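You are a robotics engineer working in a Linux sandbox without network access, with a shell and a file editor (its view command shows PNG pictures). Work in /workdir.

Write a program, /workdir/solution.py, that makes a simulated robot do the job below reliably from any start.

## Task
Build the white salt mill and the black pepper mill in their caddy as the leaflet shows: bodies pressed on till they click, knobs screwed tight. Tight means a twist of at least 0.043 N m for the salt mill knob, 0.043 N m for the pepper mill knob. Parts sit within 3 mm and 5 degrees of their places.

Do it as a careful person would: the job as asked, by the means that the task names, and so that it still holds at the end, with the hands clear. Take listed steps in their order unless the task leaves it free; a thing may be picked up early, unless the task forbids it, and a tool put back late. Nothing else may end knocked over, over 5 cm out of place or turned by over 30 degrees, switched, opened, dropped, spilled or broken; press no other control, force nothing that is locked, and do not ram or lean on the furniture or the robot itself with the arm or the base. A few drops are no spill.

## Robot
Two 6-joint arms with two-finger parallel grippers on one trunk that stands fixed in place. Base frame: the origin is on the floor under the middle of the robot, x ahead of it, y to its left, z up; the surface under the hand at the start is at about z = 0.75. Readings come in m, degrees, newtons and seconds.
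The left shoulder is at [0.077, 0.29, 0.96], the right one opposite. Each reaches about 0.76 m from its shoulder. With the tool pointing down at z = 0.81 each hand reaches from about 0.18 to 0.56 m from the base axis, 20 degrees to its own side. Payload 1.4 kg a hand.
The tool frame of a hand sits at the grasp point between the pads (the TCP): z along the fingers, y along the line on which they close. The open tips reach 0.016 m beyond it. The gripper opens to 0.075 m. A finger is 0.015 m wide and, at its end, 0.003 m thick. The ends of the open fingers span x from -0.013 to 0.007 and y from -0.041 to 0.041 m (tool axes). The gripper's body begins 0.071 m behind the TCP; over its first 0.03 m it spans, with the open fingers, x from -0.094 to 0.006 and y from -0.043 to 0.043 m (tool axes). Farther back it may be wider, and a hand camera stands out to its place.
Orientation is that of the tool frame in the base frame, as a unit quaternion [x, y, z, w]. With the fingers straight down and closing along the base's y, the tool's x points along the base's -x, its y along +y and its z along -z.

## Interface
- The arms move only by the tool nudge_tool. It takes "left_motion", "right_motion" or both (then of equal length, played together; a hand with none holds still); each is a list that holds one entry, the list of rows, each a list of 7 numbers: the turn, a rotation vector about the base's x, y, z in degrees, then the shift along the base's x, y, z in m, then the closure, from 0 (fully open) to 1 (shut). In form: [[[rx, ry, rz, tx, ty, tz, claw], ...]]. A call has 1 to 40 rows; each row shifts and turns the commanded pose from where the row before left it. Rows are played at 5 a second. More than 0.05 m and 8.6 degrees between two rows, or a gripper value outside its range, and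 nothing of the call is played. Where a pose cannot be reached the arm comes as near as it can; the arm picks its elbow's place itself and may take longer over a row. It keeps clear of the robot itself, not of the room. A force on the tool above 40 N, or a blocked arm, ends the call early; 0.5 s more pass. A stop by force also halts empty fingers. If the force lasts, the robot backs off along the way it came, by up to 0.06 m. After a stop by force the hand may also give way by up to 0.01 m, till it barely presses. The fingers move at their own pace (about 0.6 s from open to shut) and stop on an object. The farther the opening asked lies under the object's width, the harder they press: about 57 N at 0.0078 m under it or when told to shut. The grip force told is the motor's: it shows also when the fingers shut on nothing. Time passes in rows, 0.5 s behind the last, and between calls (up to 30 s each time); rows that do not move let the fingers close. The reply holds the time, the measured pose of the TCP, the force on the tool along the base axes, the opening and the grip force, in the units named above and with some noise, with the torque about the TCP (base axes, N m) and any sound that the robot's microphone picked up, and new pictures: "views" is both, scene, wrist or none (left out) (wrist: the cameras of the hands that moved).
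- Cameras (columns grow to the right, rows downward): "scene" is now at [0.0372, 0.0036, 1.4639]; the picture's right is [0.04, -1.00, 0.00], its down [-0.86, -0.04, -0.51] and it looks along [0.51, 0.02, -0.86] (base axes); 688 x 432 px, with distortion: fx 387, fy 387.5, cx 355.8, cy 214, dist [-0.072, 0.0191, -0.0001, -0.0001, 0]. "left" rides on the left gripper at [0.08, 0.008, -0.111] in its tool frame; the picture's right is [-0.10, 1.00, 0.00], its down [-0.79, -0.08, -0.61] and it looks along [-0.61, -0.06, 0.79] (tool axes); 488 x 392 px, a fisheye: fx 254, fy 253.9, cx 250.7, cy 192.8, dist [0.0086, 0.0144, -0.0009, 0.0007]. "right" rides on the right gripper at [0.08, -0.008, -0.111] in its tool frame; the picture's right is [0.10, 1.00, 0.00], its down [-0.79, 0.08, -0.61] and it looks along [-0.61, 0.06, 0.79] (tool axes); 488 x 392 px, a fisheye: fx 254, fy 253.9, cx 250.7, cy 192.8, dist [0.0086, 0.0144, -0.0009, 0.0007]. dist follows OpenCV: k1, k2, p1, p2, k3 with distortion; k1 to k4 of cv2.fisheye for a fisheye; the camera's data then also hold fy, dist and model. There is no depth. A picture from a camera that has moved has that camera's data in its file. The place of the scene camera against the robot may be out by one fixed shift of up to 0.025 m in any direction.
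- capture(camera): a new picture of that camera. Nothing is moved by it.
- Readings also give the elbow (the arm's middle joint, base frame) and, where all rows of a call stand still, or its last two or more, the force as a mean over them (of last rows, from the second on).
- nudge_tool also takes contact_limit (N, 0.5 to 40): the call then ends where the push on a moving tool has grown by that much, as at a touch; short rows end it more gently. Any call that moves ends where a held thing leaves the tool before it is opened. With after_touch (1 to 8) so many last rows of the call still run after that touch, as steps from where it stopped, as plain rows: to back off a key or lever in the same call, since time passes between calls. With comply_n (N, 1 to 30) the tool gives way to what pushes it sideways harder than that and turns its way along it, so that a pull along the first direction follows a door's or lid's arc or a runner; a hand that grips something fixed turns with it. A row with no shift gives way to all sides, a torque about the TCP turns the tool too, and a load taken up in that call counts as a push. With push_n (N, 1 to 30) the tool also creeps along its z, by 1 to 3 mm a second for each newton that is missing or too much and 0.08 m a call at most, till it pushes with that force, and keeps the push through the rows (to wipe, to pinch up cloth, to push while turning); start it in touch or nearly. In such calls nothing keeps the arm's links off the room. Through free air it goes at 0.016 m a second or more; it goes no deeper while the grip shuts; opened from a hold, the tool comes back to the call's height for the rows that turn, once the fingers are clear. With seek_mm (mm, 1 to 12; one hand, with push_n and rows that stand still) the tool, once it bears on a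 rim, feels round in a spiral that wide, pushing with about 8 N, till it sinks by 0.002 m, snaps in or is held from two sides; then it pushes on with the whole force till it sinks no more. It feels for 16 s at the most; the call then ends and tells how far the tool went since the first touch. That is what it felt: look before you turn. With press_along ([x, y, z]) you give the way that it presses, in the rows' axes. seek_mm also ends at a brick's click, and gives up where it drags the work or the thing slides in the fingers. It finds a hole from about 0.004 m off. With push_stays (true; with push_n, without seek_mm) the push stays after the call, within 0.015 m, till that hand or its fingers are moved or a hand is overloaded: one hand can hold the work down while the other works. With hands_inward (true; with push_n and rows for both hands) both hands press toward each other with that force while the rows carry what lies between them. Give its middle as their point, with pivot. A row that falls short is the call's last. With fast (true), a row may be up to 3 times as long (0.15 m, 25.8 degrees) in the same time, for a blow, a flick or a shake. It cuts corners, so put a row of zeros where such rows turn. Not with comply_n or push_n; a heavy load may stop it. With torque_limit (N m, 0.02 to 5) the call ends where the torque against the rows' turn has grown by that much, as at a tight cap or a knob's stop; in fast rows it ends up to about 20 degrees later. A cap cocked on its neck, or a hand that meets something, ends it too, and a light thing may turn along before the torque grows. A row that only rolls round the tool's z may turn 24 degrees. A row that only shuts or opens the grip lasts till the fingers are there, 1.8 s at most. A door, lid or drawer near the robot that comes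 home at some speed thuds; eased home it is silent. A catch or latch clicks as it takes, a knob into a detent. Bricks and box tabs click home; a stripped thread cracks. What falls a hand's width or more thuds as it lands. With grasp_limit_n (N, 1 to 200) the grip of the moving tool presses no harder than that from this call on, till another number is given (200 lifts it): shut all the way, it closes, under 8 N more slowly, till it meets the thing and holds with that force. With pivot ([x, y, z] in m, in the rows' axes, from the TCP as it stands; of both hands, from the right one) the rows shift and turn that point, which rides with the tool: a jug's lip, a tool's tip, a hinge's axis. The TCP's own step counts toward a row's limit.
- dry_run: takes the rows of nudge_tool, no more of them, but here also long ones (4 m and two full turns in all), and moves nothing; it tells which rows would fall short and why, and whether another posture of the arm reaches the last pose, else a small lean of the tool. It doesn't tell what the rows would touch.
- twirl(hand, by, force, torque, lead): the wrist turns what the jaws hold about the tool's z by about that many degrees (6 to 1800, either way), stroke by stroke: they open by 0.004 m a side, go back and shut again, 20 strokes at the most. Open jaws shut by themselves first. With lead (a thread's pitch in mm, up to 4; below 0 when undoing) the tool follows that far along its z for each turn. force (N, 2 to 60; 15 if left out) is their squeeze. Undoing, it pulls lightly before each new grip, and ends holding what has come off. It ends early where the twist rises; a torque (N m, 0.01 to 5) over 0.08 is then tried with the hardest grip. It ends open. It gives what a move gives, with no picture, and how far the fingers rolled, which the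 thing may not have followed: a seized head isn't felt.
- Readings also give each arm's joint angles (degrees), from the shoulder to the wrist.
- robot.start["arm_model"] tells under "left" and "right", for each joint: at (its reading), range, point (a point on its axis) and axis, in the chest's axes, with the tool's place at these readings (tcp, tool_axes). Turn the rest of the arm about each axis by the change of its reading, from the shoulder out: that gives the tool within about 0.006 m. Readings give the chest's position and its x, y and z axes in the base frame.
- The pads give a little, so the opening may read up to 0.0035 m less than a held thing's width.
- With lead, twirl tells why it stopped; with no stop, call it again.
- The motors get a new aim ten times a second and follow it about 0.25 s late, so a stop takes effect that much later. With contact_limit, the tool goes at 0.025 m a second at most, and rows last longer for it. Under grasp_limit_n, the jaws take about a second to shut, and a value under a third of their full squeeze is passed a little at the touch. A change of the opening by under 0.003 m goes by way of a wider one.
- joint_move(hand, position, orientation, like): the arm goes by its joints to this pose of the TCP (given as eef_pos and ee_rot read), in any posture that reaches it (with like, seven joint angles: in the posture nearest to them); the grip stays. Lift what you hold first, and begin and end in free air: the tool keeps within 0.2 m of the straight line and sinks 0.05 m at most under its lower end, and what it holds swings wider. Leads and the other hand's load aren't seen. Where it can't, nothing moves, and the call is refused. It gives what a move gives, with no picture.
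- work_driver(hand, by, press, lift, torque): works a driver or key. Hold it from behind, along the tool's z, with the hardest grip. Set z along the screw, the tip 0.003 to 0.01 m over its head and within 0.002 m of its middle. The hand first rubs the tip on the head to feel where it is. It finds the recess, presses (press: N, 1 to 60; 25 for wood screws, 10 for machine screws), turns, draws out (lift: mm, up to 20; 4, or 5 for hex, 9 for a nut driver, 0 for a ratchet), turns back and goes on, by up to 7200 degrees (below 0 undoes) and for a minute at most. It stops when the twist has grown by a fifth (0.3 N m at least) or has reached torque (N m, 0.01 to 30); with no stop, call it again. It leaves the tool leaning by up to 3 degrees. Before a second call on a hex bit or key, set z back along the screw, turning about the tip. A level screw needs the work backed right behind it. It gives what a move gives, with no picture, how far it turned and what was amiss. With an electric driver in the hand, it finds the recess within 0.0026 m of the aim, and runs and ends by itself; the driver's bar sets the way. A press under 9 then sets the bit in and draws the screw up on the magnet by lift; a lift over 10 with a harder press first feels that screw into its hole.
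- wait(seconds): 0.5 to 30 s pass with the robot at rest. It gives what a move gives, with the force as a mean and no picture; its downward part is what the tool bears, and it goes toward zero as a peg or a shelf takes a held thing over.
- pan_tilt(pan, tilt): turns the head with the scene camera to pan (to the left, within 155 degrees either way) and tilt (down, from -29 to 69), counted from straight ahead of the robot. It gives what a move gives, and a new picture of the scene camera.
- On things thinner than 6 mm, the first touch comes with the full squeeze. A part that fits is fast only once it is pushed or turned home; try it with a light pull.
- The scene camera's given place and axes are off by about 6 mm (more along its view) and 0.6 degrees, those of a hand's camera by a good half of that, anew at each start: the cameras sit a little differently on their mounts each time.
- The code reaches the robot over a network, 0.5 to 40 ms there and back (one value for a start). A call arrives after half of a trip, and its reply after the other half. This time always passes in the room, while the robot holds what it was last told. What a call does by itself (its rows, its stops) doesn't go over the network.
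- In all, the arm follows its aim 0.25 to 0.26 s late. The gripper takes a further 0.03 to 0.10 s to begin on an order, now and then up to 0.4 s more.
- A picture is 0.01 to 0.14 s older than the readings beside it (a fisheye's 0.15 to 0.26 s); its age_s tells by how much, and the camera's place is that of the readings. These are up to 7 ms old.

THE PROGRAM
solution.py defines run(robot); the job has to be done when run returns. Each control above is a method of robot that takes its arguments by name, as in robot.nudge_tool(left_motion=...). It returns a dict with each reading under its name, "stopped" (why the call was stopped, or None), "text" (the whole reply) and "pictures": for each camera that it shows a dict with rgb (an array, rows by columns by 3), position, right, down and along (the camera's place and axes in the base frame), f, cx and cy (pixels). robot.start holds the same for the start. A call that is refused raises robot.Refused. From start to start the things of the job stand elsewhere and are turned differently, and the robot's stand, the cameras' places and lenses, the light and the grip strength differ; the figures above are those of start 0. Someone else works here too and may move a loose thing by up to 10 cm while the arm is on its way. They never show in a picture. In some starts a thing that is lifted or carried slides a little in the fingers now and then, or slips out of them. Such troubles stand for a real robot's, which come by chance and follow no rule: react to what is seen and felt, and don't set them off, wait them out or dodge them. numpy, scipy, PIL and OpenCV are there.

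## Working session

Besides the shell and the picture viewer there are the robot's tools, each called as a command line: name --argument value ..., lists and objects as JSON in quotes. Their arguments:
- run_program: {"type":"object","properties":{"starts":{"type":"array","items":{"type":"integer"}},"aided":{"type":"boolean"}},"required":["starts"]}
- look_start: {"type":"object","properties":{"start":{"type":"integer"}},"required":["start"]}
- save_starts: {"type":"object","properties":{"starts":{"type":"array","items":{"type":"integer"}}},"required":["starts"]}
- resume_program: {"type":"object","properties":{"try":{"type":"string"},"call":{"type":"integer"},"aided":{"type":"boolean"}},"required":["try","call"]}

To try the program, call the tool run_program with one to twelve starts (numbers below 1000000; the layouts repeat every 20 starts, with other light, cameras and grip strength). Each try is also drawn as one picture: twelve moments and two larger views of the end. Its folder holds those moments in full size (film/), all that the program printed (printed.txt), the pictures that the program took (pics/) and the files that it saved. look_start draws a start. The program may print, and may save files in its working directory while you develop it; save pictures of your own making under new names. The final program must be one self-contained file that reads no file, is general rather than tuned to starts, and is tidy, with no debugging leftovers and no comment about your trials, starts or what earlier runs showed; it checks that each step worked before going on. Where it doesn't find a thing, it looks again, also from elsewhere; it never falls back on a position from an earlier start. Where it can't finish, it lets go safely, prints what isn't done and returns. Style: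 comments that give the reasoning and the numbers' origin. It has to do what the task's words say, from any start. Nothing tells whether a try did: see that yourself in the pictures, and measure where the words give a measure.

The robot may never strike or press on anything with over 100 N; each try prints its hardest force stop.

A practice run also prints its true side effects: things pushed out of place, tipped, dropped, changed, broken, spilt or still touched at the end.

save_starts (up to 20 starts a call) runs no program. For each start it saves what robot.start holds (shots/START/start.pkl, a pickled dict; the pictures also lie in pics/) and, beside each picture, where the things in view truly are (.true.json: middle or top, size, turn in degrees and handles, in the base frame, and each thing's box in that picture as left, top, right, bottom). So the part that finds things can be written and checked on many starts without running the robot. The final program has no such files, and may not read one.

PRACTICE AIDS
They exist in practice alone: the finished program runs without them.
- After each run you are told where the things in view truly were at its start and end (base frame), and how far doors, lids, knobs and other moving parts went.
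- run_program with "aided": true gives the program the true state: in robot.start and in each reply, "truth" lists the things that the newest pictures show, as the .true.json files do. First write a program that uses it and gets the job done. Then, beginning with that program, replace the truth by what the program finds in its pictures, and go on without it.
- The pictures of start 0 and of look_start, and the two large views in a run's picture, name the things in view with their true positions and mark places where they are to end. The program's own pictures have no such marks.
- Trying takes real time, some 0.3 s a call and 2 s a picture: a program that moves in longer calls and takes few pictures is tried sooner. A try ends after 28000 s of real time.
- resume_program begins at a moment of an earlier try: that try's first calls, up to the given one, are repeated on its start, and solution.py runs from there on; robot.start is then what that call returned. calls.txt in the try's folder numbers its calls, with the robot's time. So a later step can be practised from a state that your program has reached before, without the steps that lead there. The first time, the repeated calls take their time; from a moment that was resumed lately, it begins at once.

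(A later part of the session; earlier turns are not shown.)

```bash
cd /workdir && cat src/p9_job.py
```

```text
# ---------------------------------------------------------------- the job

MILLS = ("salt", "pepper")
PITCH = 0.8 * MM
TIGHT = 0.043


class Job(Hands):
    # ------------------------------------------------ places

    def part(self, mill, kind):
        return next(t for t in self.things if (t.mill, t.kind) == (mill, kind))

    def axis(self, mill, height=0.0):
        """The point of a mill's axis this high over its foot's lower end."""
        foot = self.part(mill, "foot")
        if foot.home:
            return foot.pose()[0] + UP * height
        caddy = self.part(None, "caddy")
        p, R = caddy.pose()
        return p + R @ [*caddy.shape.wells[MILLS.index(mill)], caddy.shape.floor + height]

    def tip(self, mill, height):
        """The point this high on the upright through the shaft's tip."""
        p, R = self.part(mill, "shaft").pose()
        return p + R[:, 2] * SHAPES["shaft"].height + UP * (height - TIP)

    def built(self, mill):
        return [t for t in self.things if t.mill == mill and t.home] + [self.part(None, "caddy")]

    def pick_table(self, thing, p):
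        opening = min(PARTS[thing.kind].width + 0.022, 0.075)
        return Stand(p, SPINS, (0, 0.02, 0.045), opening, self.room([thing])).table(self.arms.values(), thing.kind)

    def mill_table(self, thing, rises, opening, leans=LEANS):
        own = self.built(thing.mill)
        stand = Stand(self.axis(thing.mill), SPINS, rises, opening, self.room([thing, *own]), Room(self.clutter, own))
        return stand.table(self.arms.values(), thing.kind, leans)

    # ------------------------------------------------ bringing a part to its mill

    def fetch(self, thing):
        """Take a part with a grip that also suits its mill; returns the arm. Where there is
        none, the part is first set down at a place that is handier."""
        part, arms = PARTS[thing.kind], list(self.arms.values())
        pick = self.pick_table(thing, thing.pose()[0])
        put = self.mill_table(thing, np.linspace(part.seat, part.high, 4), part.width + 0.012)
        if thing.kind == "head":
            put = over_span(put, 9)
        cost, hand, lean, first, last = best_grip(pick, put)
        if cost > 3 and thing.kind != "shaft" and self.hand_over(thing, pick, put, cost):
            cost, hand, lean, first, last = best_grip(self.pick_table(thing, thing.pose()[0]), put)
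        if np.isinf(cost):
            raise Setback(f"no grip brings the {thing.name} to its mill")
        self.take(arms[hand], thing, grip_on(thing.kind, LEANS[lean]), SPINS[first])
        self.heading = YAWS[last]
        return arms[hand]

    def hand_over(self, thing, pick, put, cost):
        """Move a part to a free place on the table, if that makes its way easier than cost."""
        places = np.array([(x, y, TABLE) for x in np.arange(0.27, 0.56, 0.035) for y in np.arange(-0.25, 0.26, 0.035)])
        places = places[self.room([thing]).clearance(places[:, None] + OUTWARD[::8] * 0.03 + UP * 0.003) >= 0.022]
        best = None
        for p in sorted(places, key=lambda p: np.hypot(p[0] - 0.36, p[1] - 0.2 * thing.pose()[0][1]))[:14]:
            table = self.pick_table(thing, p)
            plan = best_grip(pick, table)
            total = plan[0] + best_grip(table, put)[0] + 1.5
            if total < cost:
                cost, best = total, (p, *plan[1:])
        if best is None:
            return False
        p, hand, lean, first, last = best
        arm = list(self.arms.values())[hand]
        self.take(arm, thing, grip_on(thing.kind, LEANS[lean]), SPINS[first])
        self.heading = YAWS[last]
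        self.carry(arm, p + UP * 0.03)
        self.lower(arm, p + UP * 0.006)
        self.lower(arm, p - UP * 0.002, touch=True)
        p = thing.pose()[0]
        self.let_go(arm, 0.02)
        thing.attach(None, [*p[:2], TABLE], np.eye(3), spread(np.array([1.5, 1.5, 0]), 0))
        self.rise(arm, 0.045)
        return True

    def carry(self, arm, p):
        self.look(arm, self.way_to(arm, *self.upright(arm, p, self.heading)))

    def lower(self, arm, p, touch=False):
        """Bring the held part straight to p; slowly where it may touch something."""
        path = arm.line(*self.upright(arm, p, self.heading), step=0.003 if touch else 0.011)
        return self.look(arm, arm.rows(path), free=not touch)

    def aim(self, arm, place, across=0.5, short=0.0):
        """Bring the held part onto the shoulder's arc through place(), so far short of it."""
        point = arm.held.local()[0]
        slant = arm.arc(point) / arm.arc(point)[2]
        limits = spread(np.array([across, across, 1.8]), np.array([1.2, 1.2, 3]))
        self.steer(arm, lambda: self.upright(arm, place() + short * slant, self.heading), point, limits, slant=slant)

    def height(self, thing):
        return thing.pose()[0][2] - self.axis(thing.mill)[2]

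    def nod(self, arm, height):
        """Bring the held part to a height by the shoulder alone. Joints that move together
        break loose at different moments, which throws the part aside; one joint can't."""
        way = height - self.height(arm.held)
        angles = np.linspace(0, way / arm.arc(arm.held.local()[0])[2], int(abs(way) / 0.003) + 2)[1:]
        return self.look(arm, arm.rows(arm.posture() + np.outer(angles, np.eye(6)[1])), free=False)

    def enter(self, arm, line, mouth, depth):
        """Line the held part up over a narrow mouth at this height on line(mill, height), and
        lower it in by depth. If it lands on the rim it is lifted and lined up anew, and later
        tried 1 mm to various sides."""
        thing = arm.held
        self.lower(arm, line(thing.mill, mouth + 0.008))
        for k in range(9):
            aside = (k > 1) * MM * rz(2.4 * k)[0]
            self.aim(arm, lambda: line(thing.mill, mouth) + aside, short=0.0045)
            self.nod(arm, mouth - depth)
            if self.height(thing) < mouth - depth / 2:
                return
            self.stir(thing.mill)
            self.nod(arm, mouth + 0.005)
        raise Setback(f"the {thing.name} doesn't go in")

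    def stir(self, mill):
        """A touch may shift a mill in its well, and the caddy on the table."""
        self.belief.loosen(self.part(mill, "foot").block, spread(np.array([0.5, 0.5, 0]), 0) * self.part(mill, "foot").home)
        self.belief.loosen(self.part(None, "caddy").block, spread(np.array([0.3, 0.3, 0]), np.array([0, 0, 0.3])))

    def leave(self, arm, play, rise, gap=0.012):
        """Let go of a part on its seat, where it has this much play (mm), and draw the hand up."""
        thing, height = arm.held, self.height(arm.held)
        p, seat = thing.pose()[0], PARTS[thing.kind].seat
        self.let_go(arm, gap)
        if thing.kind == "foot":
            thing.attach(None, [*p[:2], p[2] - height], np.eye(3), spread(np.array([play, play, 0.3]), 0))
        else:
            tilt = np.array([0.3, 0.3, 0]) * (thing.kind == "shaft")
            thing.attach(self.part(thing.mill, "foot"), UP * max(seat, min(height, seat + 0.0045) * (thing.kind == "knob")),
                         np.eye(3), spread(np.array([play, play, 0.4]), tilt))
        thing.home = True
        self.stir(thing.mill)
        return self.rise(arm, rise)

    # ------------------------------------------------ the leaflet's steps

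    def fit_foot(self, arm, mill):
        self.enter(arm, self.axis, 0.0074, 0.007)
        self.leave(arm, 1.0, 0.04)

    def fit_shaft(self, arm, mill):
        self.enter(arm, self.axis, 0.0146, 0.007)
        self.lower(arm, self.axis(mill, 0.003), touch=True)
        self.leave(arm, 0.3, 0.085, 0.022)

    def fit_ring(self, arm, mill):
        self.aim(arm, lambda: self.tip(mill, TIP + 0.01), 1.5)
        self.lower(arm, self.axis(mill, 0.085))
        self.lower(arm, self.axis(mill, 0.045))
        self.enter(arm, self.axis, 0.0196, 0.005)
        self.leave(arm, 0.5, 0.13)

    def fit_spring(self, arm, mill):
        self.enter(arm, self.tip, TIP, 0.006)
        self.lower(arm, self.axis(mill, 0.11))
        self.lower(arm, self.axis(mill, 0.07))
        self.lower(arm, self.axis(mill, 0.033))
        self.leave(arm, 1.2, 0.12)

    def fit_body(self, arm, mill):
        self.aim(arm, lambda: self.tip(mill, TIP + 0.01), 1.5)
        self.lower(arm, self.axis(mill, 0.085))
        self.heard = ""
        self.enter(arm, self.axis, 0.03, 0.009)
        self.lower(arm, self.axis(mill, 0.012), touch=True)
        for force in (4, 9, 15):
            self.press(arm, force)
            if "snap" in self.heard or "click" in self.heard:
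                break
        else:
            raise Setback(f"the {mill} body didn't click")
        self.leave(arm, 0.2, 0.065)

    def fit_head(self, arm, mill):
        head = arm.held
        self.enter(arm, self.tip, TIP, 0.007)
        for step in (0, 1, 1, 1, -0.5, -1, -1):
            if step:
                self.heading -= step * 22.5 * DEG
                self.play(arm, arm.rows(arm.line(*self.upright(arm, self.tip(mill, 0.124), self.heading))))
                self.aim(arm, lambda: self.tip(mill, 0.123), 0.8)
            self.lower(arm, self.tip(mill, 0.113), touch=True)
            if self.height(head) < 0.117:
                break
        else:
            raise Setback(f"the {mill} head doesn't go over the shaft's square")
        self.enter(arm, self.axis, 0.1, 0.007)
        self.press(arm, 2)
        self.leave(arm, 0.5, 0.055)

    def fit_knob(self, arm, mill):
        self.enter(arm, self.tip, TIP, 0.007)
        self.press(arm, 2)
        self.leave(arm, 0.5, 0.04)

    # ------------------------------------------------ screwing

    def knob_table(self, knob):
        return self.mill_table(knob, PARTS["knob"].seat + np.array([0, 0.02, 0.05]), 0.03)

    def start_strokes(self, arm, knob, stroke):
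        lean, first, count = stroke
        if not count:
            raise Setback(f"no room to turn the {knob.name}")
        self.grip, self.headings = grip_on("knob", LEANS[lean]), YAWS[first] - YAWS[:count + 1]
        self.surround(arm, knob, self.grip, SPINS[first], 0.03)

    def swing(self, arm, knob, headings, push=0.0):
        """Rows that swing the hand round the knob's axis."""
        path = [arm.posture_for(*tool_at(self.grip, knob.pose()[0], rz(a))) for a in headings]
        return arm.rows(path, push, self.grip[0])

    def swing_back(self, arm, knob):
        self.look(arm, self.swing(arm, knob, self.headings[-2::-1]))
        self.steer(arm, lambda: tool_at(self.grip, knob.pose()[0], rz(self.headings[0])), PAD, spread(1.0, 3), 2)

    def run_down(self, mill):
        """Turn the knob down its thread with one hand. Once it is down the head turns along."""
        knob = self.part(mill, "knob")
        strokes = [widest_stroke(table) for table in self.knob_table(knob)]
        arm, stroke = max(zip(self.arms.values(), strokes), key=lambda pair: pair[1][2] - 4 * pair[0].resting)
        self.start_strokes(arm, knob, stroke)
        sweep = self.headings[0] - self.headings[-1]
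        count = int(np.ceil(1.15 * 0.0055 / PITCH * 2 * np.pi / sweep))
        for k in range(count):
            if k:
                self.swing_back(arm, knob)
            self.shut(arm, knob, 12)
            self.play(arm, self.swing(arm, knob, self.headings[1:], 1.5))
            self.let_go(arm, 0.010)
            knob.p[2] = max(knob.p[2] - 0.9 * PITCH * sweep / (2 * np.pi), PARTS["knob"].seat)
            self.belief.loosen(knob.block, spread(np.array([0.1, 0.1, 0.15]), 0))
            self.stir(mill)
        self.rise(arm, 0.05)

    def plan_tightening(self, mill):
        """The best pair: one hand lying nearly level round the head, the other turning the knob."""
        head, knob, arms = self.part(mill, "head"), self.part(mill, "knob"), list(self.arms.values())
        leans, own = np.array([70, 80, 90]) * DEG, self.built(mill)
        tables = self.mill_table(head, PARTS["head"].seat + np.array([0, 0.02, 0.05]), 0.07, leans)
        plans = []
        for holder, table in zip(arms, tables):
            # It is least in the way when it points at the other arm's shoulder.
            way = shoulder(-holder.side) - head.pose()[0]
            table = table + 0.5 * wrap(YAWS - np.arctan2(way[1], way[0])) ** 2
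            for costs, lean in zip(table, leans):
                if np.isinf(costs.min()):
                    continue
                grip, spin = grip_on("head", lean), SPINS[costs.argmin()]
                pieces = holder.pieces(holder.posture_for(*tool_at(grip, head.pose()[0], spin)), 0.05)
                room = Room(self.clutter, [t for t in self.things if t.known and t not in own], pieces)
                stand = Stand(knob.pose()[0], SPINS, (0, 0.02, 0.05), 0.03, room, Room(self.clutter, own))
                stroke = widest_stroke(stand.table([self.other(holder)], "knob")[0])
                plans.append((min(stroke[2], 10) - 2 * costs.min() - 0.5 * abs(LEANS[stroke[0]]) / (10 * DEG), holder, grip, spin, stroke))
        if not plans:
            raise Setback(f"no hand can hold the {head.name}")
        return max(plans, key=lambda plan: plan[0])[1:]

    def twist(self, arm, knob):
        """Swing the hand clockwise; returns the torque about the knob's axis against it."""
        self.play(arm, self.swing(arm, knob, self.headings[1:]) + arm.still(2))
        return arm.moment[2]

    def tighten(self, mill):
        head, knob = self.part(mill, "head"), self.part(mill, "knob")
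        holder, grip, spin, stroke = self.plan_tightening(mill)
        arm = self.other(holder)
        self.surround(holder, head, grip, spin, 0.07)
        self.shut(holder, head, 25)
        holder.steadying = True
        self.stir(mill)
        self.start_strokes(arm, knob, stroke)
        self.torque_up(arm, knob)
        self.rise(arm, 0.05)
        self.rest(arm)
        holder.steadying = False
        self.let_go(holder, 0.025)
        self.rise(holder, 0.05)

    # ------------------------------------------------ the whole job

    def fit(self, thing):
        arm = self.fetch(thing)
        self.carry(arm, self.axis(thing.mill, PARTS[thing.kind].high))
        getattr(self, "fit_" + thing.kind)(arm, thing.mill)

    def back_off(self):
        for arm in self.arms.values():
            if not arm.resting:
                arm.open_to(0.075)
                self.play(arm, arm.still(3))
                if arm.held:
                    arm.held.attach(None, *arm.held.pose(), spread(3, 0))
                arm.held, arm.steadying = None, False
                self.rise(arm, 0.05)
                self.rest(arm)

    def attempt(self, step, *arguments):
        for left in range(4, -1, -1):
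            try:
                return step(*arguments)
            except Setback as setback:
                self.note_setback(setback)
                if not left:
                    raise
                self.back_off()
                self.survey()

    def build(self):
        self.survey()
        self.calibrate()
        for kind in PARTS:
            for mill in MILLS:
                self.attempt(self.fit, self.part(mill, kind))
        for mill in MILLS:
            self.attempt(self.run_down, mill)
        for mill in MILLS:
            self.attempt(self.tighten, mill)
        for arm in self.arms.values():
            if not arm.resting:
                self.rest(arm)
```

```bash
cd /workdir && cat dev/lab.py dev/exp12.py dev/lib.py dev/mock.py dev/replay.py dev/tries.py show.py zoom.py build.sh
```

```text
import pickle, time, base64, zlib, traceback
np.set_printoptions(precision=1,suppress=True,linewidth=200)
def _reg():
    import types,sys
    m=types.ModuleType(__name__);m.__dict__.update(globals());sys.modules[__name__]=m
_out=open('log.txt','w')
def say(*a): print(*a,file=_out,flush=True)
def _traced(name):
    def f(s,*a,**k):
        say('%s(%s) [%d t%.0f]'%(name,' '.join(getattr(x,'name',x) for x in a if isinstance(x,(str,Thing,Arm))),s.calls,s.reply['time']));t=time.process_time()
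        r=getattr(super(Lab,s),name)(*a,**k)
        if name in('fit','tighten','run_down'): say(' done',name,'cpu %.0f'%(time.process_time()-t));s.mark(name)
        return r
    return f
class Lab(Job):
    def __init__(s,robot):
        _reg();super().__init__(robot);s.log=[robot.start];s.calls=0;s.truth={};s.shots=[];s.scenes=[];s.springs=None;s.note(robot.start)
    def __getstate__(s): return {k:v for k,v in s.__dict__.items() if k not in('robot','log','view','reply','shots','scenes')}
    for _n in('fit','tighten','run_down','hand_over','take','carry','enter','leave','back_off','rest','let_go','press','nod'): locals()[_n]=_traced(_n)
    def call(s,tool,**a):
        r=super().call(tool,**a);s.calls+=1;s.log.append(dict(r,tool=tool,args=a,pictures=None));s.note(r)
        extra=[l for l in r['text'].split('\n') if l and not l.startswith(('left_','right_','time','chest','head pan','left joints','right joints','pictures'))]
        if r['stopped'] or extra: say('   >>',s.calls,r['stopped'],extra)
        if 'scene' in r.get('pictures',{}): s.scenes.append(dict(call=s.calls,reply=r,pieces=[a.pieces() for a in s.arms.values()]))
        return r
    def note(s,r):
        for t in r.get('truth',[]):
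            n=t['name']
            if n=='mill spring':
                sp=[u for u in s.things if u.kind=='spring' and u.known]
                if len(sp)<2: continue
                n=min(sp,key=lambda u:np.linalg.norm(u.pose()[0]-t['centre'])).name
            elif n.split()[0] in('salt','pepper'): n=n.split()[0]+' '+n.split()[-1]
            elif n in('mill caddy','shaft holder'): n=n.split()[-1]
            else: continue
            old=s.truth.get(n);s.truth[n]=dict(t,call=s.calls)
            th=next((u for u in s.things if u.name==n),None)
            if old and th and not isinstance(th.parent,Arm) and (np.linalg.norm(np.subtract(old['centre'],t['centre']))>.004 or abs(old['tilt']-t['tilt'])>4):
                say('   MOVED',n,old['call'],s.calls,np.array(old['centre'])*1000,np.array(t['centre'])*1000,'tilt',old['tilt'],t['tilt'])
    def mark(s,name):
        say('MARK',name,s.calls,s.reply['time']);pickle.dump(s,open(f'state_{s.calls}.pkl','wb'))
    def note_setback(s,e):
        say('SETBACK',s.calls,e);print('SETBACK',s.calls,e)
        if 'no grip' in str(e): raise RuntimeError
    def save(s):
        for sh in s.shots: sh['free']=cv2.imencode('.png',sh['free'])[1];sh['pic']=dict(sh['pic'],rgb=None)
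        pickle.dump(s.log,open('log.pkl','wb'));pickle.dump(s.shots,open('shots.pkl','wb'));pickle.dump(s.scenes,open('scenes.pkl','wb'))
    watch=None
    def surround(s,arm,thing,grip,spin,opening):
        s.watch=thing;say('surround',arm.name,thing.name,'lean %.0f yaw %.0f'%(-np.arctan2(grip[1][0,2],-grip[1][2,2])/DEG,np.arctan2(spin[1,0],spin[0,0])/DEG),'[%d]'%s.calls);return super().surround(arm,thing,grip,spin,opening)
    def see(s,a):
        p0,R0=a.pose();t0=time.process_time();sup=super().see(a);p1,R1=a.pose();t=a.held or s.watch
        say(' look',s.calls,a.name[0],(p1-p0)*1000,turn_vector(R1@R0.T)/DEG,'lag%.1f w%.1f cpu%.1f'%(a.lag()/DEG,a.opening*1000,time.process_time()-t0),' '.join('%s%s:%d'%((u.mill or '')[:1],u.kind[:2],v*100) for u,v in sup.items() if v<.4 or u is t),s.tell(t) if t else '')
        s.shots.append(dict(call=s.calls,hand=a.name,pic=s.reply['pictures'][a.name],cam=a.camera.pose(),tool=a.pose(),opening=a.opening,things={t.name:t.pose() for t in s.things if t.known},truth=dict(s.truth),free=s.view.free,held=a.held and a.held.name,sup={u.name:v for u,v in sup.items()}))
        return sup
    def err(s,t):
        p,R=t.pose();return (p+R[:,2]*t.shape.height/2-s.truth[t.name]['centre'])*1000
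    def tell(s,t):
        if t.name not in s.truth: return ''
        u=s.truth[t.name];R=t.pose()[1];out='| %s'%t.name
        if u['call']!=s.calls: return out+' OLD'
        out+=' err %s tilt %d/%.1f'%(s.err(t),u['tilt'],np.arccos(min(1,R[2,2]))/DEG)
        if isinstance(t.parent,Arm):
            p,A=t.parent.pose();out+=' inhand %s'%((u['centre']-p)@A*1000)
        f=s.truth.get(t.mill+' foot')
        if t.kind!='foot' and s.part(t.mill,'foot').home and np.hypot(*np.subtract(u['centre'],f['centre'])[:2])<.02:
            out+=' rel %s'%((np.subtract(u['centre'],f['centre'])-UP*(t.shape.height-.019)/2)*1000)
        return out
    def steer(s,*a,**k):
        c=s.calls;m=super().steer(*a,**k);say('  steer',s.calls-c,m[:3]*1000,m[3:]/DEG);return m
    def yaws(s,mill): return ' '.join('%s %d%s z%.0f t%d'%(k,s.truth[mill+' '+k]['yaw'],'' if s.truth[mill+' '+k]['call']==s.calls else '?',s.truth[mill+' '+k]['centre'][2]*1000,s.truth[mill+' '+k]['tilt']) for k in('knob','shaft','head','body','foot'))
    def swing_back(s,arm,knob):
        super().swing_back(arm,knob);say('  yaws',s.yaws(knob.mill))
    def start_strokes(s,arm,knob,stroke):
        say('strokes',arm.name,'lean %.0f first %.0f sweep %.0f'%(LEANS[stroke[0]]/DEG,stroke[1]*7.5,stroke[2]*7.5));super().start_strokes(arm,knob,stroke)
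def load(robot,blob):
    _reg();s=pickle.loads(zlib.decompress(base64.b64decode(blob)));s.robot=robot;s.reply=robot.start;s.log=[];s.shots=[];s.scenes=[]
    for t in s.things: t.shape=SHAPES[t.kind]
    return s
class Exp(Lab):
    def survey(s):
        first=not s.things
        for a in s.arms.values():
            if not a.resting: s.play(a,a.rows([a.posture_for(REST*[1,a.side,1],DOWN)]));a.resting=True
        r=s.call('capture',camera='scene') if False else s.call('pan_tilt',pan=0,tilt=52)
        if first:
            s.things=[Thing(s.belief,k) for k in('caddy','holder')]+[Thing(s.belief,k,m) for k in PARTS for m in MILLS]
            sp=sorted((t for t in r['truth'] if t['name']=='mill spring'),key=lambda t:-t['centre'][1])
            for m,t in zip(MILLS,sp): s.truth[m+' spring']=dict(t,call=s.calls)
            if 'holder' not in s.truth:
                a,b=s.truth['salt shaft'],s.truth['pepper shaft'];s.truth['holder']=dict(a,centre=list(np.add(a['centre'],b['centre'])/2*[1,1,0]+[0,0,.7555]),foot_top_z=[.75,.762])
            s.clutter[Room.cell(np.array([.79,0]))[0]:]=1.1
            for t in r['truth']:
                if not any(w in t['name'] for w in('mill','salt','pepper','holder')):
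                    say('other',t['name'],t['centre'],t['size']);c=np.array(t['centre']);h=max(t['size'][:2])/2
                    a,b=Room.cell(c-h),Room.cell(c+h);s.clutter[a[0]:b[0],a[1]:b[1]]=t['foot_top_z'][1]
        for t in s.things:
            u=s.truth.get(t.name)
            if u is None: say('not in view',t.name);continue
            if t.home or t.known and (u['call']!=s.calls or np.linalg.norm(s.err(t))<3): continue
            if u['tilt']>10: raise RuntimeError(f'{t.name} lies tilted {u}')
            say('found',t.name,u['centre'],u['yaw'])
            t.attach(None,[*(u['centre'][:2]+s.rng.normal(0,.0012,2)),u['foot_top_z'][0]],rz(u['yaw']*DEG),spread(np.array([1.5,1.5,0]),np.array([0,0,.7 if t.mill is None else 0])))
    def calibrate(s):
        for a in s.arms.values():
            for p,az,lean in(((.40,.15,.98),0,10),((.38,.08,.95),50,0),((.5,.2,.95),-30,25)):
                p=np.array(p)*[1,a.side,1];d=p-shoulder(a.side);s.look(a,s.way_to(a,p,attitude(np.arctan2(d[1],d[0])+az*DEG*a.side,lean*DEG)))
    def torque_up(s,arm,knob):
        def tell(tag): say(' twist',tag,'M',np.array(arm.moment)*100,'F',arm.force,'lag',(inverse(arm.side,*arm.aim)-arm.q)/DEG,'w%.1f g%.1f'%(arm.opening*1000,s.reply[arm.name+'_grasp_force']),'holder M',s.other(arm).moment*100)
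        s.twist(arm,knob);tell('open')
        for force in (4,4,4,6,8,8) if knob.mill=='salt' else (4,4,6,8,12,20,30,45,60):
            s.swing_back(arm,knob);s.shut(arm,knob,force);s.twist(arm,knob);tell(force);s.let_go(arm,.01)
        s.swing_back(arm,knob);s.twist(arm,knob);tell('open')
def run(robot):
    s=Exp(robot)
    try: s.build()
    except Exception as e: say(traceback.format_exc());print('FAILED',s.calls,repr(e)[:200])
    finally: s.save()
# loads the sources into this namespace, with dev helpers
import glob,pickle,time,sys,os
for _f in sorted(glob.glob('/workdir/src/p[0-9]*.py')): exec(compile(open(_f).read(),_f,'exec'))
np.set_printoptions(precision=2,suppress=True,linewidth=200)
def draw(view,things,solids,scale=2,mask=True):
    im=cv2.resize(view.rgb[...,::-1],None,fx=scale,fy=scale,interpolation=cv2.INTER_CUBIC)
    for t in things:
        p,R=t.pose()
        for q in view.project(outline(view,t.shape,p,R,solids,gap=max(.5,4/scale))[0]@R.T+p):
            x,y=np.round((q+.5)*scale-.5).astype(int);im[y,x]=(0,255,0)
    if mask:
        m=cv2.resize(view.free,None,fx=scale,fy=scale,interpolation=cv2.INTER_NEAREST);im[cv2.morphologyEx(m,cv2.MORPH_GRADIENT,np.ones((2,2)))>0]=(255,0,255)
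    return im
def grid(ims,c):
    ims=list(ims)+[ims[0]*0]*(-len(ims)%c)
    return np.vstack([np.hstack(ims[i:i+c]) for i in range(0,len(ims),c)])
class Fixed:
    def __init__(s,p,R,kind=None): s.pp=(p,R);s.shape=SHAPES.get(kind)
    def pose(s): return s.pp
def shot_view(sh):
    v=View(sh['pic'],Fixed(*sh['cam']));v.free=sh['free'];return v
def shot_things(sh): return {n:Fixed(*p,n.split()[-1]) for n,p in sh['things'].items()}
def shot_image(sh,scale=2,overlay=True):
    v=shot_view(sh);T=shot_things(sh).values()
    im=draw(v,T if overlay else [],[(t.shape,*t.pose()) for t in T],scale,mask=overlay);cv2.putText(im,str(sh['call']),(10,30),0,1,(0,255,255),2);return im
@lru_cache(40)
def pic_files(run):
    L=pickle.load(open(run+'/log.pkl','rb'));out={}
    for h in SIDE:
        files=sorted(glob.glob(f'{run}/pics/*_{h}.png'),key=lambda f:int(os.path.basename(f).split('_')[0]))[1:]
        calls=[k for k,r in enumerate(L) if k and r['args'].get('views')=='wrist' and h+'_motion' in r['args']]
        assert len(files)==len(calls),(len(files),len(calls))
        out.update({(k,h):f for k,f in zip(calls,files)})
    return out
class Shots(dict):
    def __init__(s,run):
        s.run=glob.glob(f'/workdir/runs/{run}*')[0];s.update({sh['call']:sh for sh in pickle.load(open(s.run+'/shots.pkl','rb'))})
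    def full(s,call):
        sh=dict(s[call])
        if sh['pic']['rgb'] is None:
            sh['pic']=dict(sh['pic'],rgb=cv2.imread(pic_files(s.run)[call,sh['hand']])[...,::-1].copy());sh['free']=cv2.imdecode(sh['free'],0)
        return sh
# kinematics-only dry run of an experiment: python3 dev/mock.py START
import sys,pickle,json,glob,os
src=open('/workdir/solution.py').read();st=int(sys.argv[1]);os.makedirs(f'/tmp/mock{st}',exist_ok=True);os.chdir(f'/tmp/mock{st}');exec(compile(src,'/workdir/solution.py','exec'))
class Mock:
    class Refused(Exception): pass
    def __init__(s):
        s.start=pickle.load(open(f'/workdir/shots/{st}/start.pkl','rb'));s.t=0;s.width=0
        T={}
        for f in glob.glob(f'/workdir/shots/{st}/pics/*.true.json'):
            for t in json.load(open(f))['things']: T[t['name'],tuple(t['centre'])]=t
        s.start['truth']=s.truth=[t for t in T.values()]
        for n in('salt mill knob','pepper mill knob','mill spring'):
            if sum(t['name']==n for t in s.truth)<1+(n=='mill spring'): s.truth.append(dict(name=n,centre=[.26,.2-len(n)*.03+.2,.758],tilt=0,yaw=0,foot_top_z=[.75,.767],size=[.02]*3));print('added',n)
        s.pose={h:[np.array(s.start[h+'_eef_pos']),Rotation.from_quat(s.start[h+'_ee_rot']).as_matrix()] for h in SIDE};s.w={h:.075 for h in SIDE}
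    def reply(s):
        r=dict(stopped=None,text='heard: snap',time=round(s.t,1),pictures=s.start['pictures'],truth=s.truth if s.t<8 else [])
        for h,(p,R) in s.pose.items():
            q=inverse(SIDE[h],p,R);assert leeway(q)>-6*DEG,('reach',h,p,q/DEG)
            a=q/DEG*[-SIDE[h],1,1,1,SIDE[h],SIDE[h]]+[0,0,90,90,90,0]
            r.update({h+'_eef_pos':p,h+'_ee_rot':Rotation.from_matrix(R).as_quat(),h+'_joint angles':np.insert(a,2,0),h+'_grip_width':s.w[h],h+'_grasp_force':0,h+'_force':[0,0,0],h+'_moment':[0,0,0]})
        return r
    def nudge_tool(s,left_motion=None,right_motion=None,pivot=None,**k):
        for h,m in(('left',left_motion),('right',right_motion)):
            if m:
                assert 1<=len(m[0])<=40;s.t+=.5+.2*len(m[0])
                for row in m[0]:
                    assert np.linalg.norm(row[:3])<=24 and np.linalg.norm(row[3:6])<=.05 and 0<=row[6]<=1
                    s.pose[h][0]=s.pose[h][0]+row[3:6];s.pose[h][1]=turn(np.array(row[:3])*DEG)@s.pose[h][1]
                    if any(row[:6]) or row[6]<1 or 'grasp_limit_n' in k: s.w[h]=.075*(1-row[6]) if row[6]<1 else s.width
        return s.reply()
    def __getattr__(s,n): return lambda **k:s.reply()
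Arm.FRICTION=Arm.FRICTION*0;Arm.BY_LOAD=Arm.BY_LOAD*0;Arm.HANG=Arm.HANG*0
def _see(s,a): s.view=View(s.reply['pictures'][a.name],a.camera);return {}
World.see=_see
_t=Hands.shut
def _shut(s,a,t,*x,**k): s.robot.width=PARTS[t.kind].width;_t(s,a,t,*x,**k)
Hands.shut=_shut
Lab.mark=lambda s,n:say('MARK',n,s.calls,s.reply['time']);Lab.save=lambda s:None;Lab.yaws=lambda s,m:''
def _ns(s,e): raise RuntimeError(e)
Lab.note_setback=_ns
run(Mock())
# vision-only replay of a logged run
exec(open('/workdir/dev/lib.py').read())
def picture(run,call,name,meta):
    return dict(meta,rgb=cv2.imread(pic_files(run)[call,name])[...,::-1].copy())
def replay(run,setup=None,each=None,last=10**9):
    run=glob.glob(f'/workdir/runs/{run}*')[0];L=pickle.load(open(run+'/log.pkl','rb'));S={sh['call']:sh for sh in pickle.load(open(run+'/shots.pkl','rb'))}
    w=World(type('R',(),dict(start=L[0])));T={};first=S[min(S)]
    for n,(p,R) in first['things'].items():
        t=T[n]=Thing(w.belief,n.split()[-1],n.split()[0] if ' ' in n else None);w.things.append(t)
        t.attach(None,p,R,spread(np.array([1.5,1.5,0]),np.array([0,0,.7 if t.mill is None else 0])))
    w.T=T
    if setup: setup(w)
    for k,r in enumerate(L):
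        if k>last: break
        if not k: continue
        for a in w.arms.values(): a.read(r)
        if 'grasp_limit_n' in r['args'] and k+1 in S and S[k+1]['held']:
            arm=w.arms[S[k+1]['hand']];thing=T[S[k+1]['held']]
            (p, R), (origin, axes) = thing.pose(), arm.pose()
            p, R = (p - origin) @ axes, axes.T @ R
            height = (PAD - p) @ R[:, 2];middle = (p + height * R[:, 2]) * [1, 0, 1]
            R = turn_onto(R[:, 2], unit(R[:, 2] * [1, 0, 1])) @ R
            thing.attach(arm, middle - height * R[:, 2], R, spread(np.array([1.0, 0.4, 0.8]), np.array([0.5, 1.0, 0.3])));arm.held=thing
        if k in S:
            sh=S[k];arm=w.arms[sh['hand']];arm.resting=False;w.other(arm).resting=True
            if arm.held and not sh['held']:
                t=arm.held;arm.held=None;t.attach(None,*sh['things'][t.name],spread(np.array([1,1,.3]),0))
            w.reply=dict(r,pictures={arm.name:picture(run,k,arm.name,sh['pic'])});sup=w.see(arm)
            if each: each(w,k,sh,sup)
    return w
import sys,glob,re
from collections import defaultdict
D=defaultdict(list)
for f in sorted(glob.glob(f'/workdir/runs/{sys.argv[1]}*/log.txt')):
    st=f.split('start')[1].split('/')[0];kind=None;n=None;e=0
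    def close(ok=True):
        global n
        if n is not None: D[kind,e].append('%s:%d%s'%(st,(n+1)//2,'' if ok else 'X'));n=None
    for l in open(f):
        if l.startswith('fit('): close();kind=l[4:].split(')')[0].split()[1];e=0
        elif l.startswith('enter('): close();n=0;e+=1
        elif l.startswith('nod(') and n is not None: n+=1
        elif l.startswith('SETBACK'): close("go in" not in l)
    close()
for k,v in D.items(): print(k,' '.join(v))
exec(open('/workdir/dev/lib.py').read())
import argparse
ap=argparse.ArgumentParser();ap.add_argument('run');ap.add_argument('calls',type=int,nargs='*');ap.add_argument('-s',type=int,default=2);ap.add_argument('-c',type=int,default=2);ap.add_argument('--crop');ap.add_argument('--raw',action='store_true');ap.add_argument('-g',type=float,default=1)
a=ap.parse_args();S=Shots(a.run);S=[S.full(c) for c in a.calls if c in S];ims=[]
for sh in S:
    if sh['call'] in a.calls:
        im=shot_image(sh,a.s,not a.raw)
        if a.crop: x0,y0,x1,y1=[int(x)*a.s for x in a.crop.split(',')];im=im[y0:y1,x0:x1].copy();cv2.putText(im,str(sh['call']),(10,30),0,1,(0,255,255),2)
        ims.append(((im/255)**a.g*255).astype(np.uint8))
cv2.imwrite('/workdir/tmp/a.png',grid(ims,a.c))
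# zoom.py RUN:call:thing ...  -> undistorted close-ups centred on a thing (axis upright)
exec(open('/workdir/dev/lib.py').read())
import argparse
ap=argparse.ArgumentParser();ap.add_argument('items',nargs='*');ap.add_argument('-c',type=int,default=3);ap.add_argument('-n',type=int,default=440);ap.add_argument('-w',type=float,default=0);ap.add_argument('-z',type=float,default=-1);ap.add_argument('-o',action='store_true');ap.add_argument('-g',type=float,default=1)
a=ap.parse_args();ims=[];C={}
for it in a.items:
    run,calls,name=it.split(':')
    if run not in C: C[run]=Shots(run)
    for call in calls.split(','):
      for sh in [C[run].full(int(call))]:
        v=shot_view(sh);T=shot_things(sh);t=T[name.replace('_',' ')];p,R=t.pose()
        c=p+R[:,2]*(t.shape.height/2 if a.z<0 else a.z*MM);w=a.w*MM or 2.6*max(t.shape.radius,t.shape.height/2)
        f=unit(c-v.p);x=unit(np.cross(f,R[:,2]));y=np.cross(f,x);s=(np.arange(a.n)+.5)/a.n*w-w/2
        uv=v.project((c+s[None,:,None]*x+s[:,None,None]*y).reshape(-1,3)).reshape(a.n,a.n,2).astype(np.float32)
        im=cv2.remap(v.rgb[...,::-1],uv[...,0],uv[...,1],cv2.INTER_CUBIC);im=((im/255)**a.g*255).astype(np.uint8)
        if a.o:
            for u in T.values():
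                P,Q=u.pose();X=outline(v,u.shape,P,Q,[(k.shape,*k.pose()) for k in T.values()],gap=.8)[0]@Q.T+P-v.p
                X=X/(X@f)[:,None]*np.linalg.norm(c-v.p)
                for i,j in zip((X@x/w+.5)*a.n,(X@y/w+.5)*a.n):
                    if 0<=i<a.n and 0<=j<a.n: im[int(j),int(i)]=(0,255,0)
        cv2.putText(im,'%s:%s el%.0f d%.0f'%(run,call,np.degrees(np.arcsin(-f@R[:,2])),np.linalg.norm(c-v.p)*1000),(5,18),0,.55,(0,255,255),1);ims.append(im)
cv2.imwrite('/workdir/tmp/a.png',grid(ims,min(a.c,len(ims))))
#!/bin/bash
# usage: build.sh extra files...
cat src/p[0-9]*.py "$@" > solution.py
```

```bash
cd /workdir && python3 dev/tries.py 020; grep -n "SETBACK" runs/020_start*/log.txt | cut -c1-150
```

```text
('foot', 1) 0:1 0:2 1:1 1:1 10:9X 2:1 2:1 3:2 3:2 5:1 5:1 6:2 6:2 7:1 7:1 8:3 8:2 9:1 9:2
('shaft', 1) 0:1 0:2 1:1 1:1 2:1 2:4 3:1 3:1 5:1 5:2 6:2 6:1 7:1 7:1 8:1 8:1 9:1 9:1
('ring', 1) 0:1 0:1 1:1 1:1 2:1 2:1 3:1 3:4 5:2 5:1 6:1 6:2 7:1 7:1 8:4 8:1 9:1 9:6
('spring', 1) 0:1 0:1 1:1 1:1 2:1 2:1 3:1 3:1 5:1 5:1 6:1 6:1 7:1 7:1 8:1 8:1 9:1 9:1
('body', 1) 0:1 0:1 1:1 1:1 2:1 2:1 3:1 3:1 5:1 5:1 6:1 6:9X 6:1 8:2 8:9X 8:1 9:1 9:9X 9:3
('head', 1) 0:1 0:1 0:2 1:9X 1:1 1:1 2:2 2:1 2:1 2:1 2:1 2:1 3:2 3:1 3:1 3:1 3:1 5:1 5:1 5:2 8:1 8:1 9:1 9:1 9:3 9:1 9:6 9:1
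('head', 2) 0:1 0:6 1:1 1:3 2:1 2:9X 2:9X 2:9X 2:9X 2:9X 3:9X 3:9X 3:9X 3:9X 3:9X 5:9X 5:1 5:1 8:1 8:3 9:1 9:9X 9:9X 9:9X 9:9X 9:9X
('knob', 1) 0:1 0:9X 0:9X 1:1 1:1 5:1 5:1 8:1 8:1
runs/020_start0/log.txt:286:SETBACK 226 the salt head doesn't go over the shaft's square
runs/020_start0/log.txt:451:SETBACK 377 the pepper knob doesn't go in
runs/020_start0/log.txt:513:SETBACK 441 the pepper knob doesn't go in
runs/020_start1/log.txt:299:SETBACK 221 the salt head doesn't go in
runs/020_start10/log.txt:81:SETBACK 66 the salt foot doesn't go in
runs/020_start10/log.txt:88:SETBACK 70 no grip brings the salt foot to its mill
runs/020_start2/log.txt:173:SETBACK 117 the fingers didn't close on the salt spring
runs/020_start2/log.txt:206:SETBACK 142 the fingers didn't close on the pepper spring
runs/020_start2/log.txt:216:SETBACK 152 the fingers didn't close on the pepper spring
runs/020_start2/log.txt:389:SETBACK 306 the pepper head doesn't go in
runs/020_start2/log.txt:465:SETBACK 375 the pepper head doesn't go in
runs/020_start2/log.txt:531:SETBACK 447 the pepper head doesn't go in
runs/020_start2/log.txt:599:SETBACK 519 the pepper head doesn't go in
runs/020_start2/log.txt:667:SETBACK 592 the pepper head doesn't go in
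runs/020_start3/log.txt:170:SETBACK 125 the pepper ring isn't where it was
runs/020_start3/log.txt:240:SETBACK 183 the fingers didn't close on the pepper spring
runs/020_start3/log.txt:383:SETBACK 302 the salt head doesn't go in
runs/020_start3/log.txt:452:SETBACK 365 the salt head doesn't go in
runs/020_start3/log.txt:520:SETBACK 436 the salt head doesn't go in
runs/020_start3/log.txt:589:SETBACK 500 the salt head doesn't go in
runs/020_start3/log.txt:658:SETBACK 570 the salt head doesn't go in
runs/020_start5/log.txt:167:SETBACK 126 the fingers didn't close on the salt spring
runs/020_start5/log.txt:333:SETBACK 254 the salt head doesn't go in
runs/020_start5/log.txt:370:SETBACK 282 the pepper head isn't where it was
runs/020_start5/log.txt:378:SETBACK 287 the pepper head isn't where it was
runs/020_start6/log.txt:300:SETBACK 229 the pepper body doesn't go in
runs/020_start6/log.txt:348:SETBACK 252 the pepper body didn't click
runs/020_start7/log.txt:217:SETBACK 169 no clear way for the left hand
runs/020_start8/log.txt:313:SETBACK 268 the pepper body doesn't go in
runs/020_start9/log.txt:189:SETBACK 151 the fingers didn't close on the salt spring
runs/020_start9/log.txt:199:SETBACK 162 the fingers didn't close on the salt spring
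runs/020_start9/log.txt:209:SETBACK 173 the fingers didn't close on the salt spring
runs/020_start9/log.txt:345:SETBACK 300 the pepper body doesn't go in
runs/020_start9/log.txt:474:SETBACK 412 the pepper head doesn't go in
runs/020_start9/log.txt:553:SETBACK 487 the pepper head doesn't go in
runs/020_start9/log.txt:621:SETBACK 554 the pepper head doesn't go in
runs/020_start9/log.txt:714:SETBACK 638 the pepper head doesn't go in
runs/020_start9/log.txt:782:SETBACK 704 the pepper head doesn't go in
```

```bash
cd /workdir && awk '/^fit\(pepper body/{f=1} f{print; n++} n>62{exit}' runs/020_start8/log.txt | cut -c1-230
```

```text
fit(pepper body) [209 t462]
take(right pepper body) [209 t462]
surround right pepper body lean 55 yaw 45 [209]
 look 210 r [-0.4 -0.  -0.1] [ 0.   0.2 -0. ] lag0.1 w68.2 cpu0.3 pbo:76 | pepper body err [-0.3  0.6  0. ] tilt 0/0.0
 look 211 r [-0.7  1.1 -0.1] [0.1 0.  0.1] lag-0.0 w68.2 cpu0.4 pbo:75 | pepper body err [-0.3  0.6  0. ] tilt 0/0.0
  steer 3 [-0.8 -0.3  0.8] [-0.4 -0.2  0. ]
 look 216 r [-0.2 -0.4 -0.9] [-0.1  0.1  0. ] lag0.5 w46.5 cpu0.4 pbo:82 | pepper body err [-0.9  0.2 -0. ] tilt 1/1.0 inhand [25.  -0.7 27.2]
carry(right) [216 t476]
 look 218 r [ 0.1 -0.3  1.3] [ 0.1 -0.1 -0. ] lag1.6 w46.5 cpu0.5 pbo:87 | pepper body err [-1.6 -0.7  0.7] tilt 1/0.5 inhand [25.3 -1.3 28.2] rel [ -1.   -1.  148.5]
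  steer 2 [-0.8 -0.1 -1.7] [0.  0.2 0.3]
 look 221 r [0.1 0.1 0.5] [-0.  -0.1 -0. ] lag0.7 w46.5 cpu0.6 pbo:87 | pepper body err [-1.7  0.1  0.1] tilt 0/0.2 inhand [25.2 -1.6 27.3] rel [ 0.   0.  89.5]
enter(right) [221 t487]
 look 222 r [-0.3 -0.2 -0.4] [ 0.   0.2 -0.1] lag0.3 w46.5 cpu0.9 pbo:78 | pepper body err [-1.1 -0.5 -0. ] tilt 1/1.3 inhand [24.9 -0.8 27.5] rel [-4.   0.  31.5]
  steer 3 [-0.5 -0.1 -1. ] [-0.3 -0.5  0.2]
nod(right) [225 t494]
 look 226 r [ 0.3 -1.1  0.4] [-0.1 -0.  -0.1] lag0.8 w46.5 cpu0.5 pbo:79 | pepper body err [-1.1 -0.8 -0.3] tilt 0/0.3 inhand [24.5 -0.8 27.6] rel [-1.   0.  28.5]
nod(right) [226 t496]
 look 227 r [-0.2  0.2 -0.4] [-0.   0.1  0. ] lag0.7 w46.5 cpu0.5 sfo:34 pbo:79 | pepper body err [-1.2 -0.8  0.5] tilt 0/0.4 inhand [25.2 -0.9 28.1] rel [-1.   0.  29.5]
  steer 4 [-0.5 -0.4 -1.7] [-0.5 -0.9  0.4]
nod(right) [231 t502]
 look 232 r [-0.1  0.2 -0. ] [ 0.1 -0.   0. ] lag0.5 w46.5 cpu0.5 pbo:81 | pepper body err [-1.1 -0.9 -0.4] tilt 1/0.6 inhand [24.4 -0.8 27.6] rel [-1.  -1.  29.5]
nod(right) [232 t504]
 look 233 r [-0.1  0.1 -0.3] [-0.  0.  0.] lag0.8 w46.5 cpu0.5 pbo:80 | pepper body err [-1.  -0.6  0.5] tilt 1/0.7 inhand [25.3 -0.7 27.9] rel [-1.  -1.  29.5]
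  steer 4 [-1.2 -0.6 -4. ] [-0.4 -0.6  0.4]
nod(right) [237 t510]
 look 238 r [0.1 0.3 0.3] [ 0.  -0.1  0. ] lag0.6 w46.5 cpu0.4 pbo:81 | pepper body err [-1.  -0.4 -0.3] tilt 0/0.5 inhand [24.8 -0.8 27.3] rel [-1.  -1.  29.5]
nod(right) [238 t512]
 look 239 r [-0.1  0.  -0.4] [-0.  0.  0.] lag0.7 w46.5 cpu0.4 pbo:80 | pepper body err [-1.6 -0.4  0.2] tilt 0/0.6 inhand [25.1 -1.4 27.6] rel [-1.  -1.  29.5]
  steer 4 [-1.4  0.1 -1.6] [-0.5 -0.1 -1. ]
nod(right) [243 t518]
 look 244 r [-0.1  0.1  0.6] [ 0. -0.  0.] lag0.6 w46.5 cpu0.5 sfo:36 psh:37 pbo:82 | pepper body err [-1.5 -0.5 -0.2] tilt 1/0.5 inhand [24.8 -1.2 27.5] rel [-1.  -2.  29.5]
nod(right) [244 t519]
 look 245 r [-0.1 -0.1 -0.4] [-0.   0.1 -0. ] lag0.6 w46.5 cpu0.5 sfo:31 pbo:80 | pepper body err [-1.6 -0.4 -0.3] tilt 1/0.4 inhand [24.7 -1.3 27.3] rel [-1.  -2.  31.5]
  steer 4 [ 0.7 -0.7  0.2] [-0.5 -1.5  0.4]
nod(right) [249 t526]
 look 250 r [0.  0.  0.2] [ 0.  0. -0.] lag0.6 w46.5 cpu0.5 sfo:35 pbo:79 | pepper body err [-1.1 -0.3 -0.2] tilt 1/0.8 inhand [25.  -1.  27.2] rel [-2.  -2.  29.5]
nod(right) [250 t528]
 look 251 r [-0.3  0.  -0.5] [-0.   0.1 -0. ] lag0.8 w46.5 cpu0.5 pbo:81 | pepper body err [-1.2 -0.1  0.4] tilt 1/0.9 inhand [25.5 -1.  27.4] rel [-2.  -2.  29.5]
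  steer 1 [-0.  -0.2 -0.9] [ 0.1 -0.7 -0.8]
nod(right) [252 t531]
 look 253 r [ 0.2 -0.2  0.4] [-0.  -0.1 -0. ] lag0.4 w46.5 cpu0.6 sfo:34 pbo:82 | pepper body err [-1.4 -0.  -0.5] tilt 0/0.3 inhand [24.8 -1.3 26.9] rel [ 0.  -1.  29.5]
nod(right) [253 t533]
 look 254 r [-0.1  0.1 -0. ] [ 0.  0. -0.] lag0.5 w46.5 cpu0.6 sfo:32 pbo:79 | pepper body err [-1.1  0.6  0. ] tilt 0/0.4 inhand [25.6 -1.1 26.6] rel [ 0.  -2.  31.5]
  steer 2 [ 0.1 -0.4  0.6] [-0.1 -0.1 -1.6]
nod(right) [256 t538]
 look 257 r [-0.   0.4  0.3] [ 0.  -0.1  0.1] lag0.7 w46.5 cpu0.6 sfo:33 pri:35 pbo:82 | pepper body err [-1.7  0.9  0. ] tilt 1/0.7 inhand [25.6 -1.8 26.6] rel [-1.  -4.  29.5]
nod(right) [257 t539]
 look 258 r [-0.1 -0.1 -0.7] [-0.1  0.1 -0. ] lag0.7 w46.5 cpu0.5 sfo:34 pbo:82 | pepper body err [-1.9  1.1 -0.4] tilt 1/0.6 inhand [25.4 -2.1 26.3] rel [-1.  -4.  30.5]
  steer 2 [-0.1 -0.3  0. ] [ 0.2 -1.1 -0. ]
nod(right) [260 t544]
 look 261 r [ 0.1 -0.2  0.5] [ 0. -0. -0.] lag0.5 w46.5 cpu0.5 sfo:33 pbo:82 | pepper body err [-1.2  0.6 -0.4] tilt 0/0.4 inhand [25.3 -1.3 26.4] rel [-2.  -2.  29.5]
nod(right) [261 t546]
 look 262 r [-0.1  0.2 -0.1] [0. 0. 0.] lag0.6 w46.5 cpu0.4 sfo:36 pbo:79 | pepper body err [-1.7  0.   0.1] tilt 0/0.4 inhand [25.3 -1.6 27.3] rel [-2.  -2.  30.5]
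  steer 4 [-1.5  0.2 -3.2] [ 0.3 -0.6 -0.6]
nod(right) [266 t552]
 look 267 r [0.1 0.3 0.5] [ 0. -0.  0.] lag0.6 w46.5 cpu0.5 sfo:32 pbo:82 | pepper body err [-1.3 -0.  -0.4] tilt 0/0.5 inhand [24.9 -1.2 26.9] rel [-1.  -2.  29.5]
nod(right) [267 t554]
 look 268 r [-0.3 -0.  -0.6] [-0.   0.1 -0. ] lag0.8 w46.5 cpu0.5 sfo:37 pbo:84 | pepper body err [-1.8  1.1  0.2] tilt 0/0.4 inhand [25.9 -2.  26.5] rel [-1.  -3.  29.5]
SETBACK 268 the pepper body doesn't go in
back_off() [268 t555]
 look 270 r [-0.   0.   0.2] [ 0. -0.  0.] lag0.7 w74.5 cpu0.7 pbo:40 | pepper body err [-1.4 -1.3  5.7] tilt 0/0.5 rel [ 0.   0.  13.5]
rest(right) [270 t560]
found pepper body [0.579, -0.161, 0.818] -168.0
```

```bash
cd /workdir && grep -n "seek_mm\|push_n\|twirl\|comply_n" dev/*.py | cut -c1-260; grep -l "seek\|felt" runs/*/calls.txt runs/*/printed.txt 2>/dev/null
```

```text
dev/exp4.py:16:        s.special(a,a.still(2),push_n=4,seek_mm=4,press_along=[0,0,-1])
```

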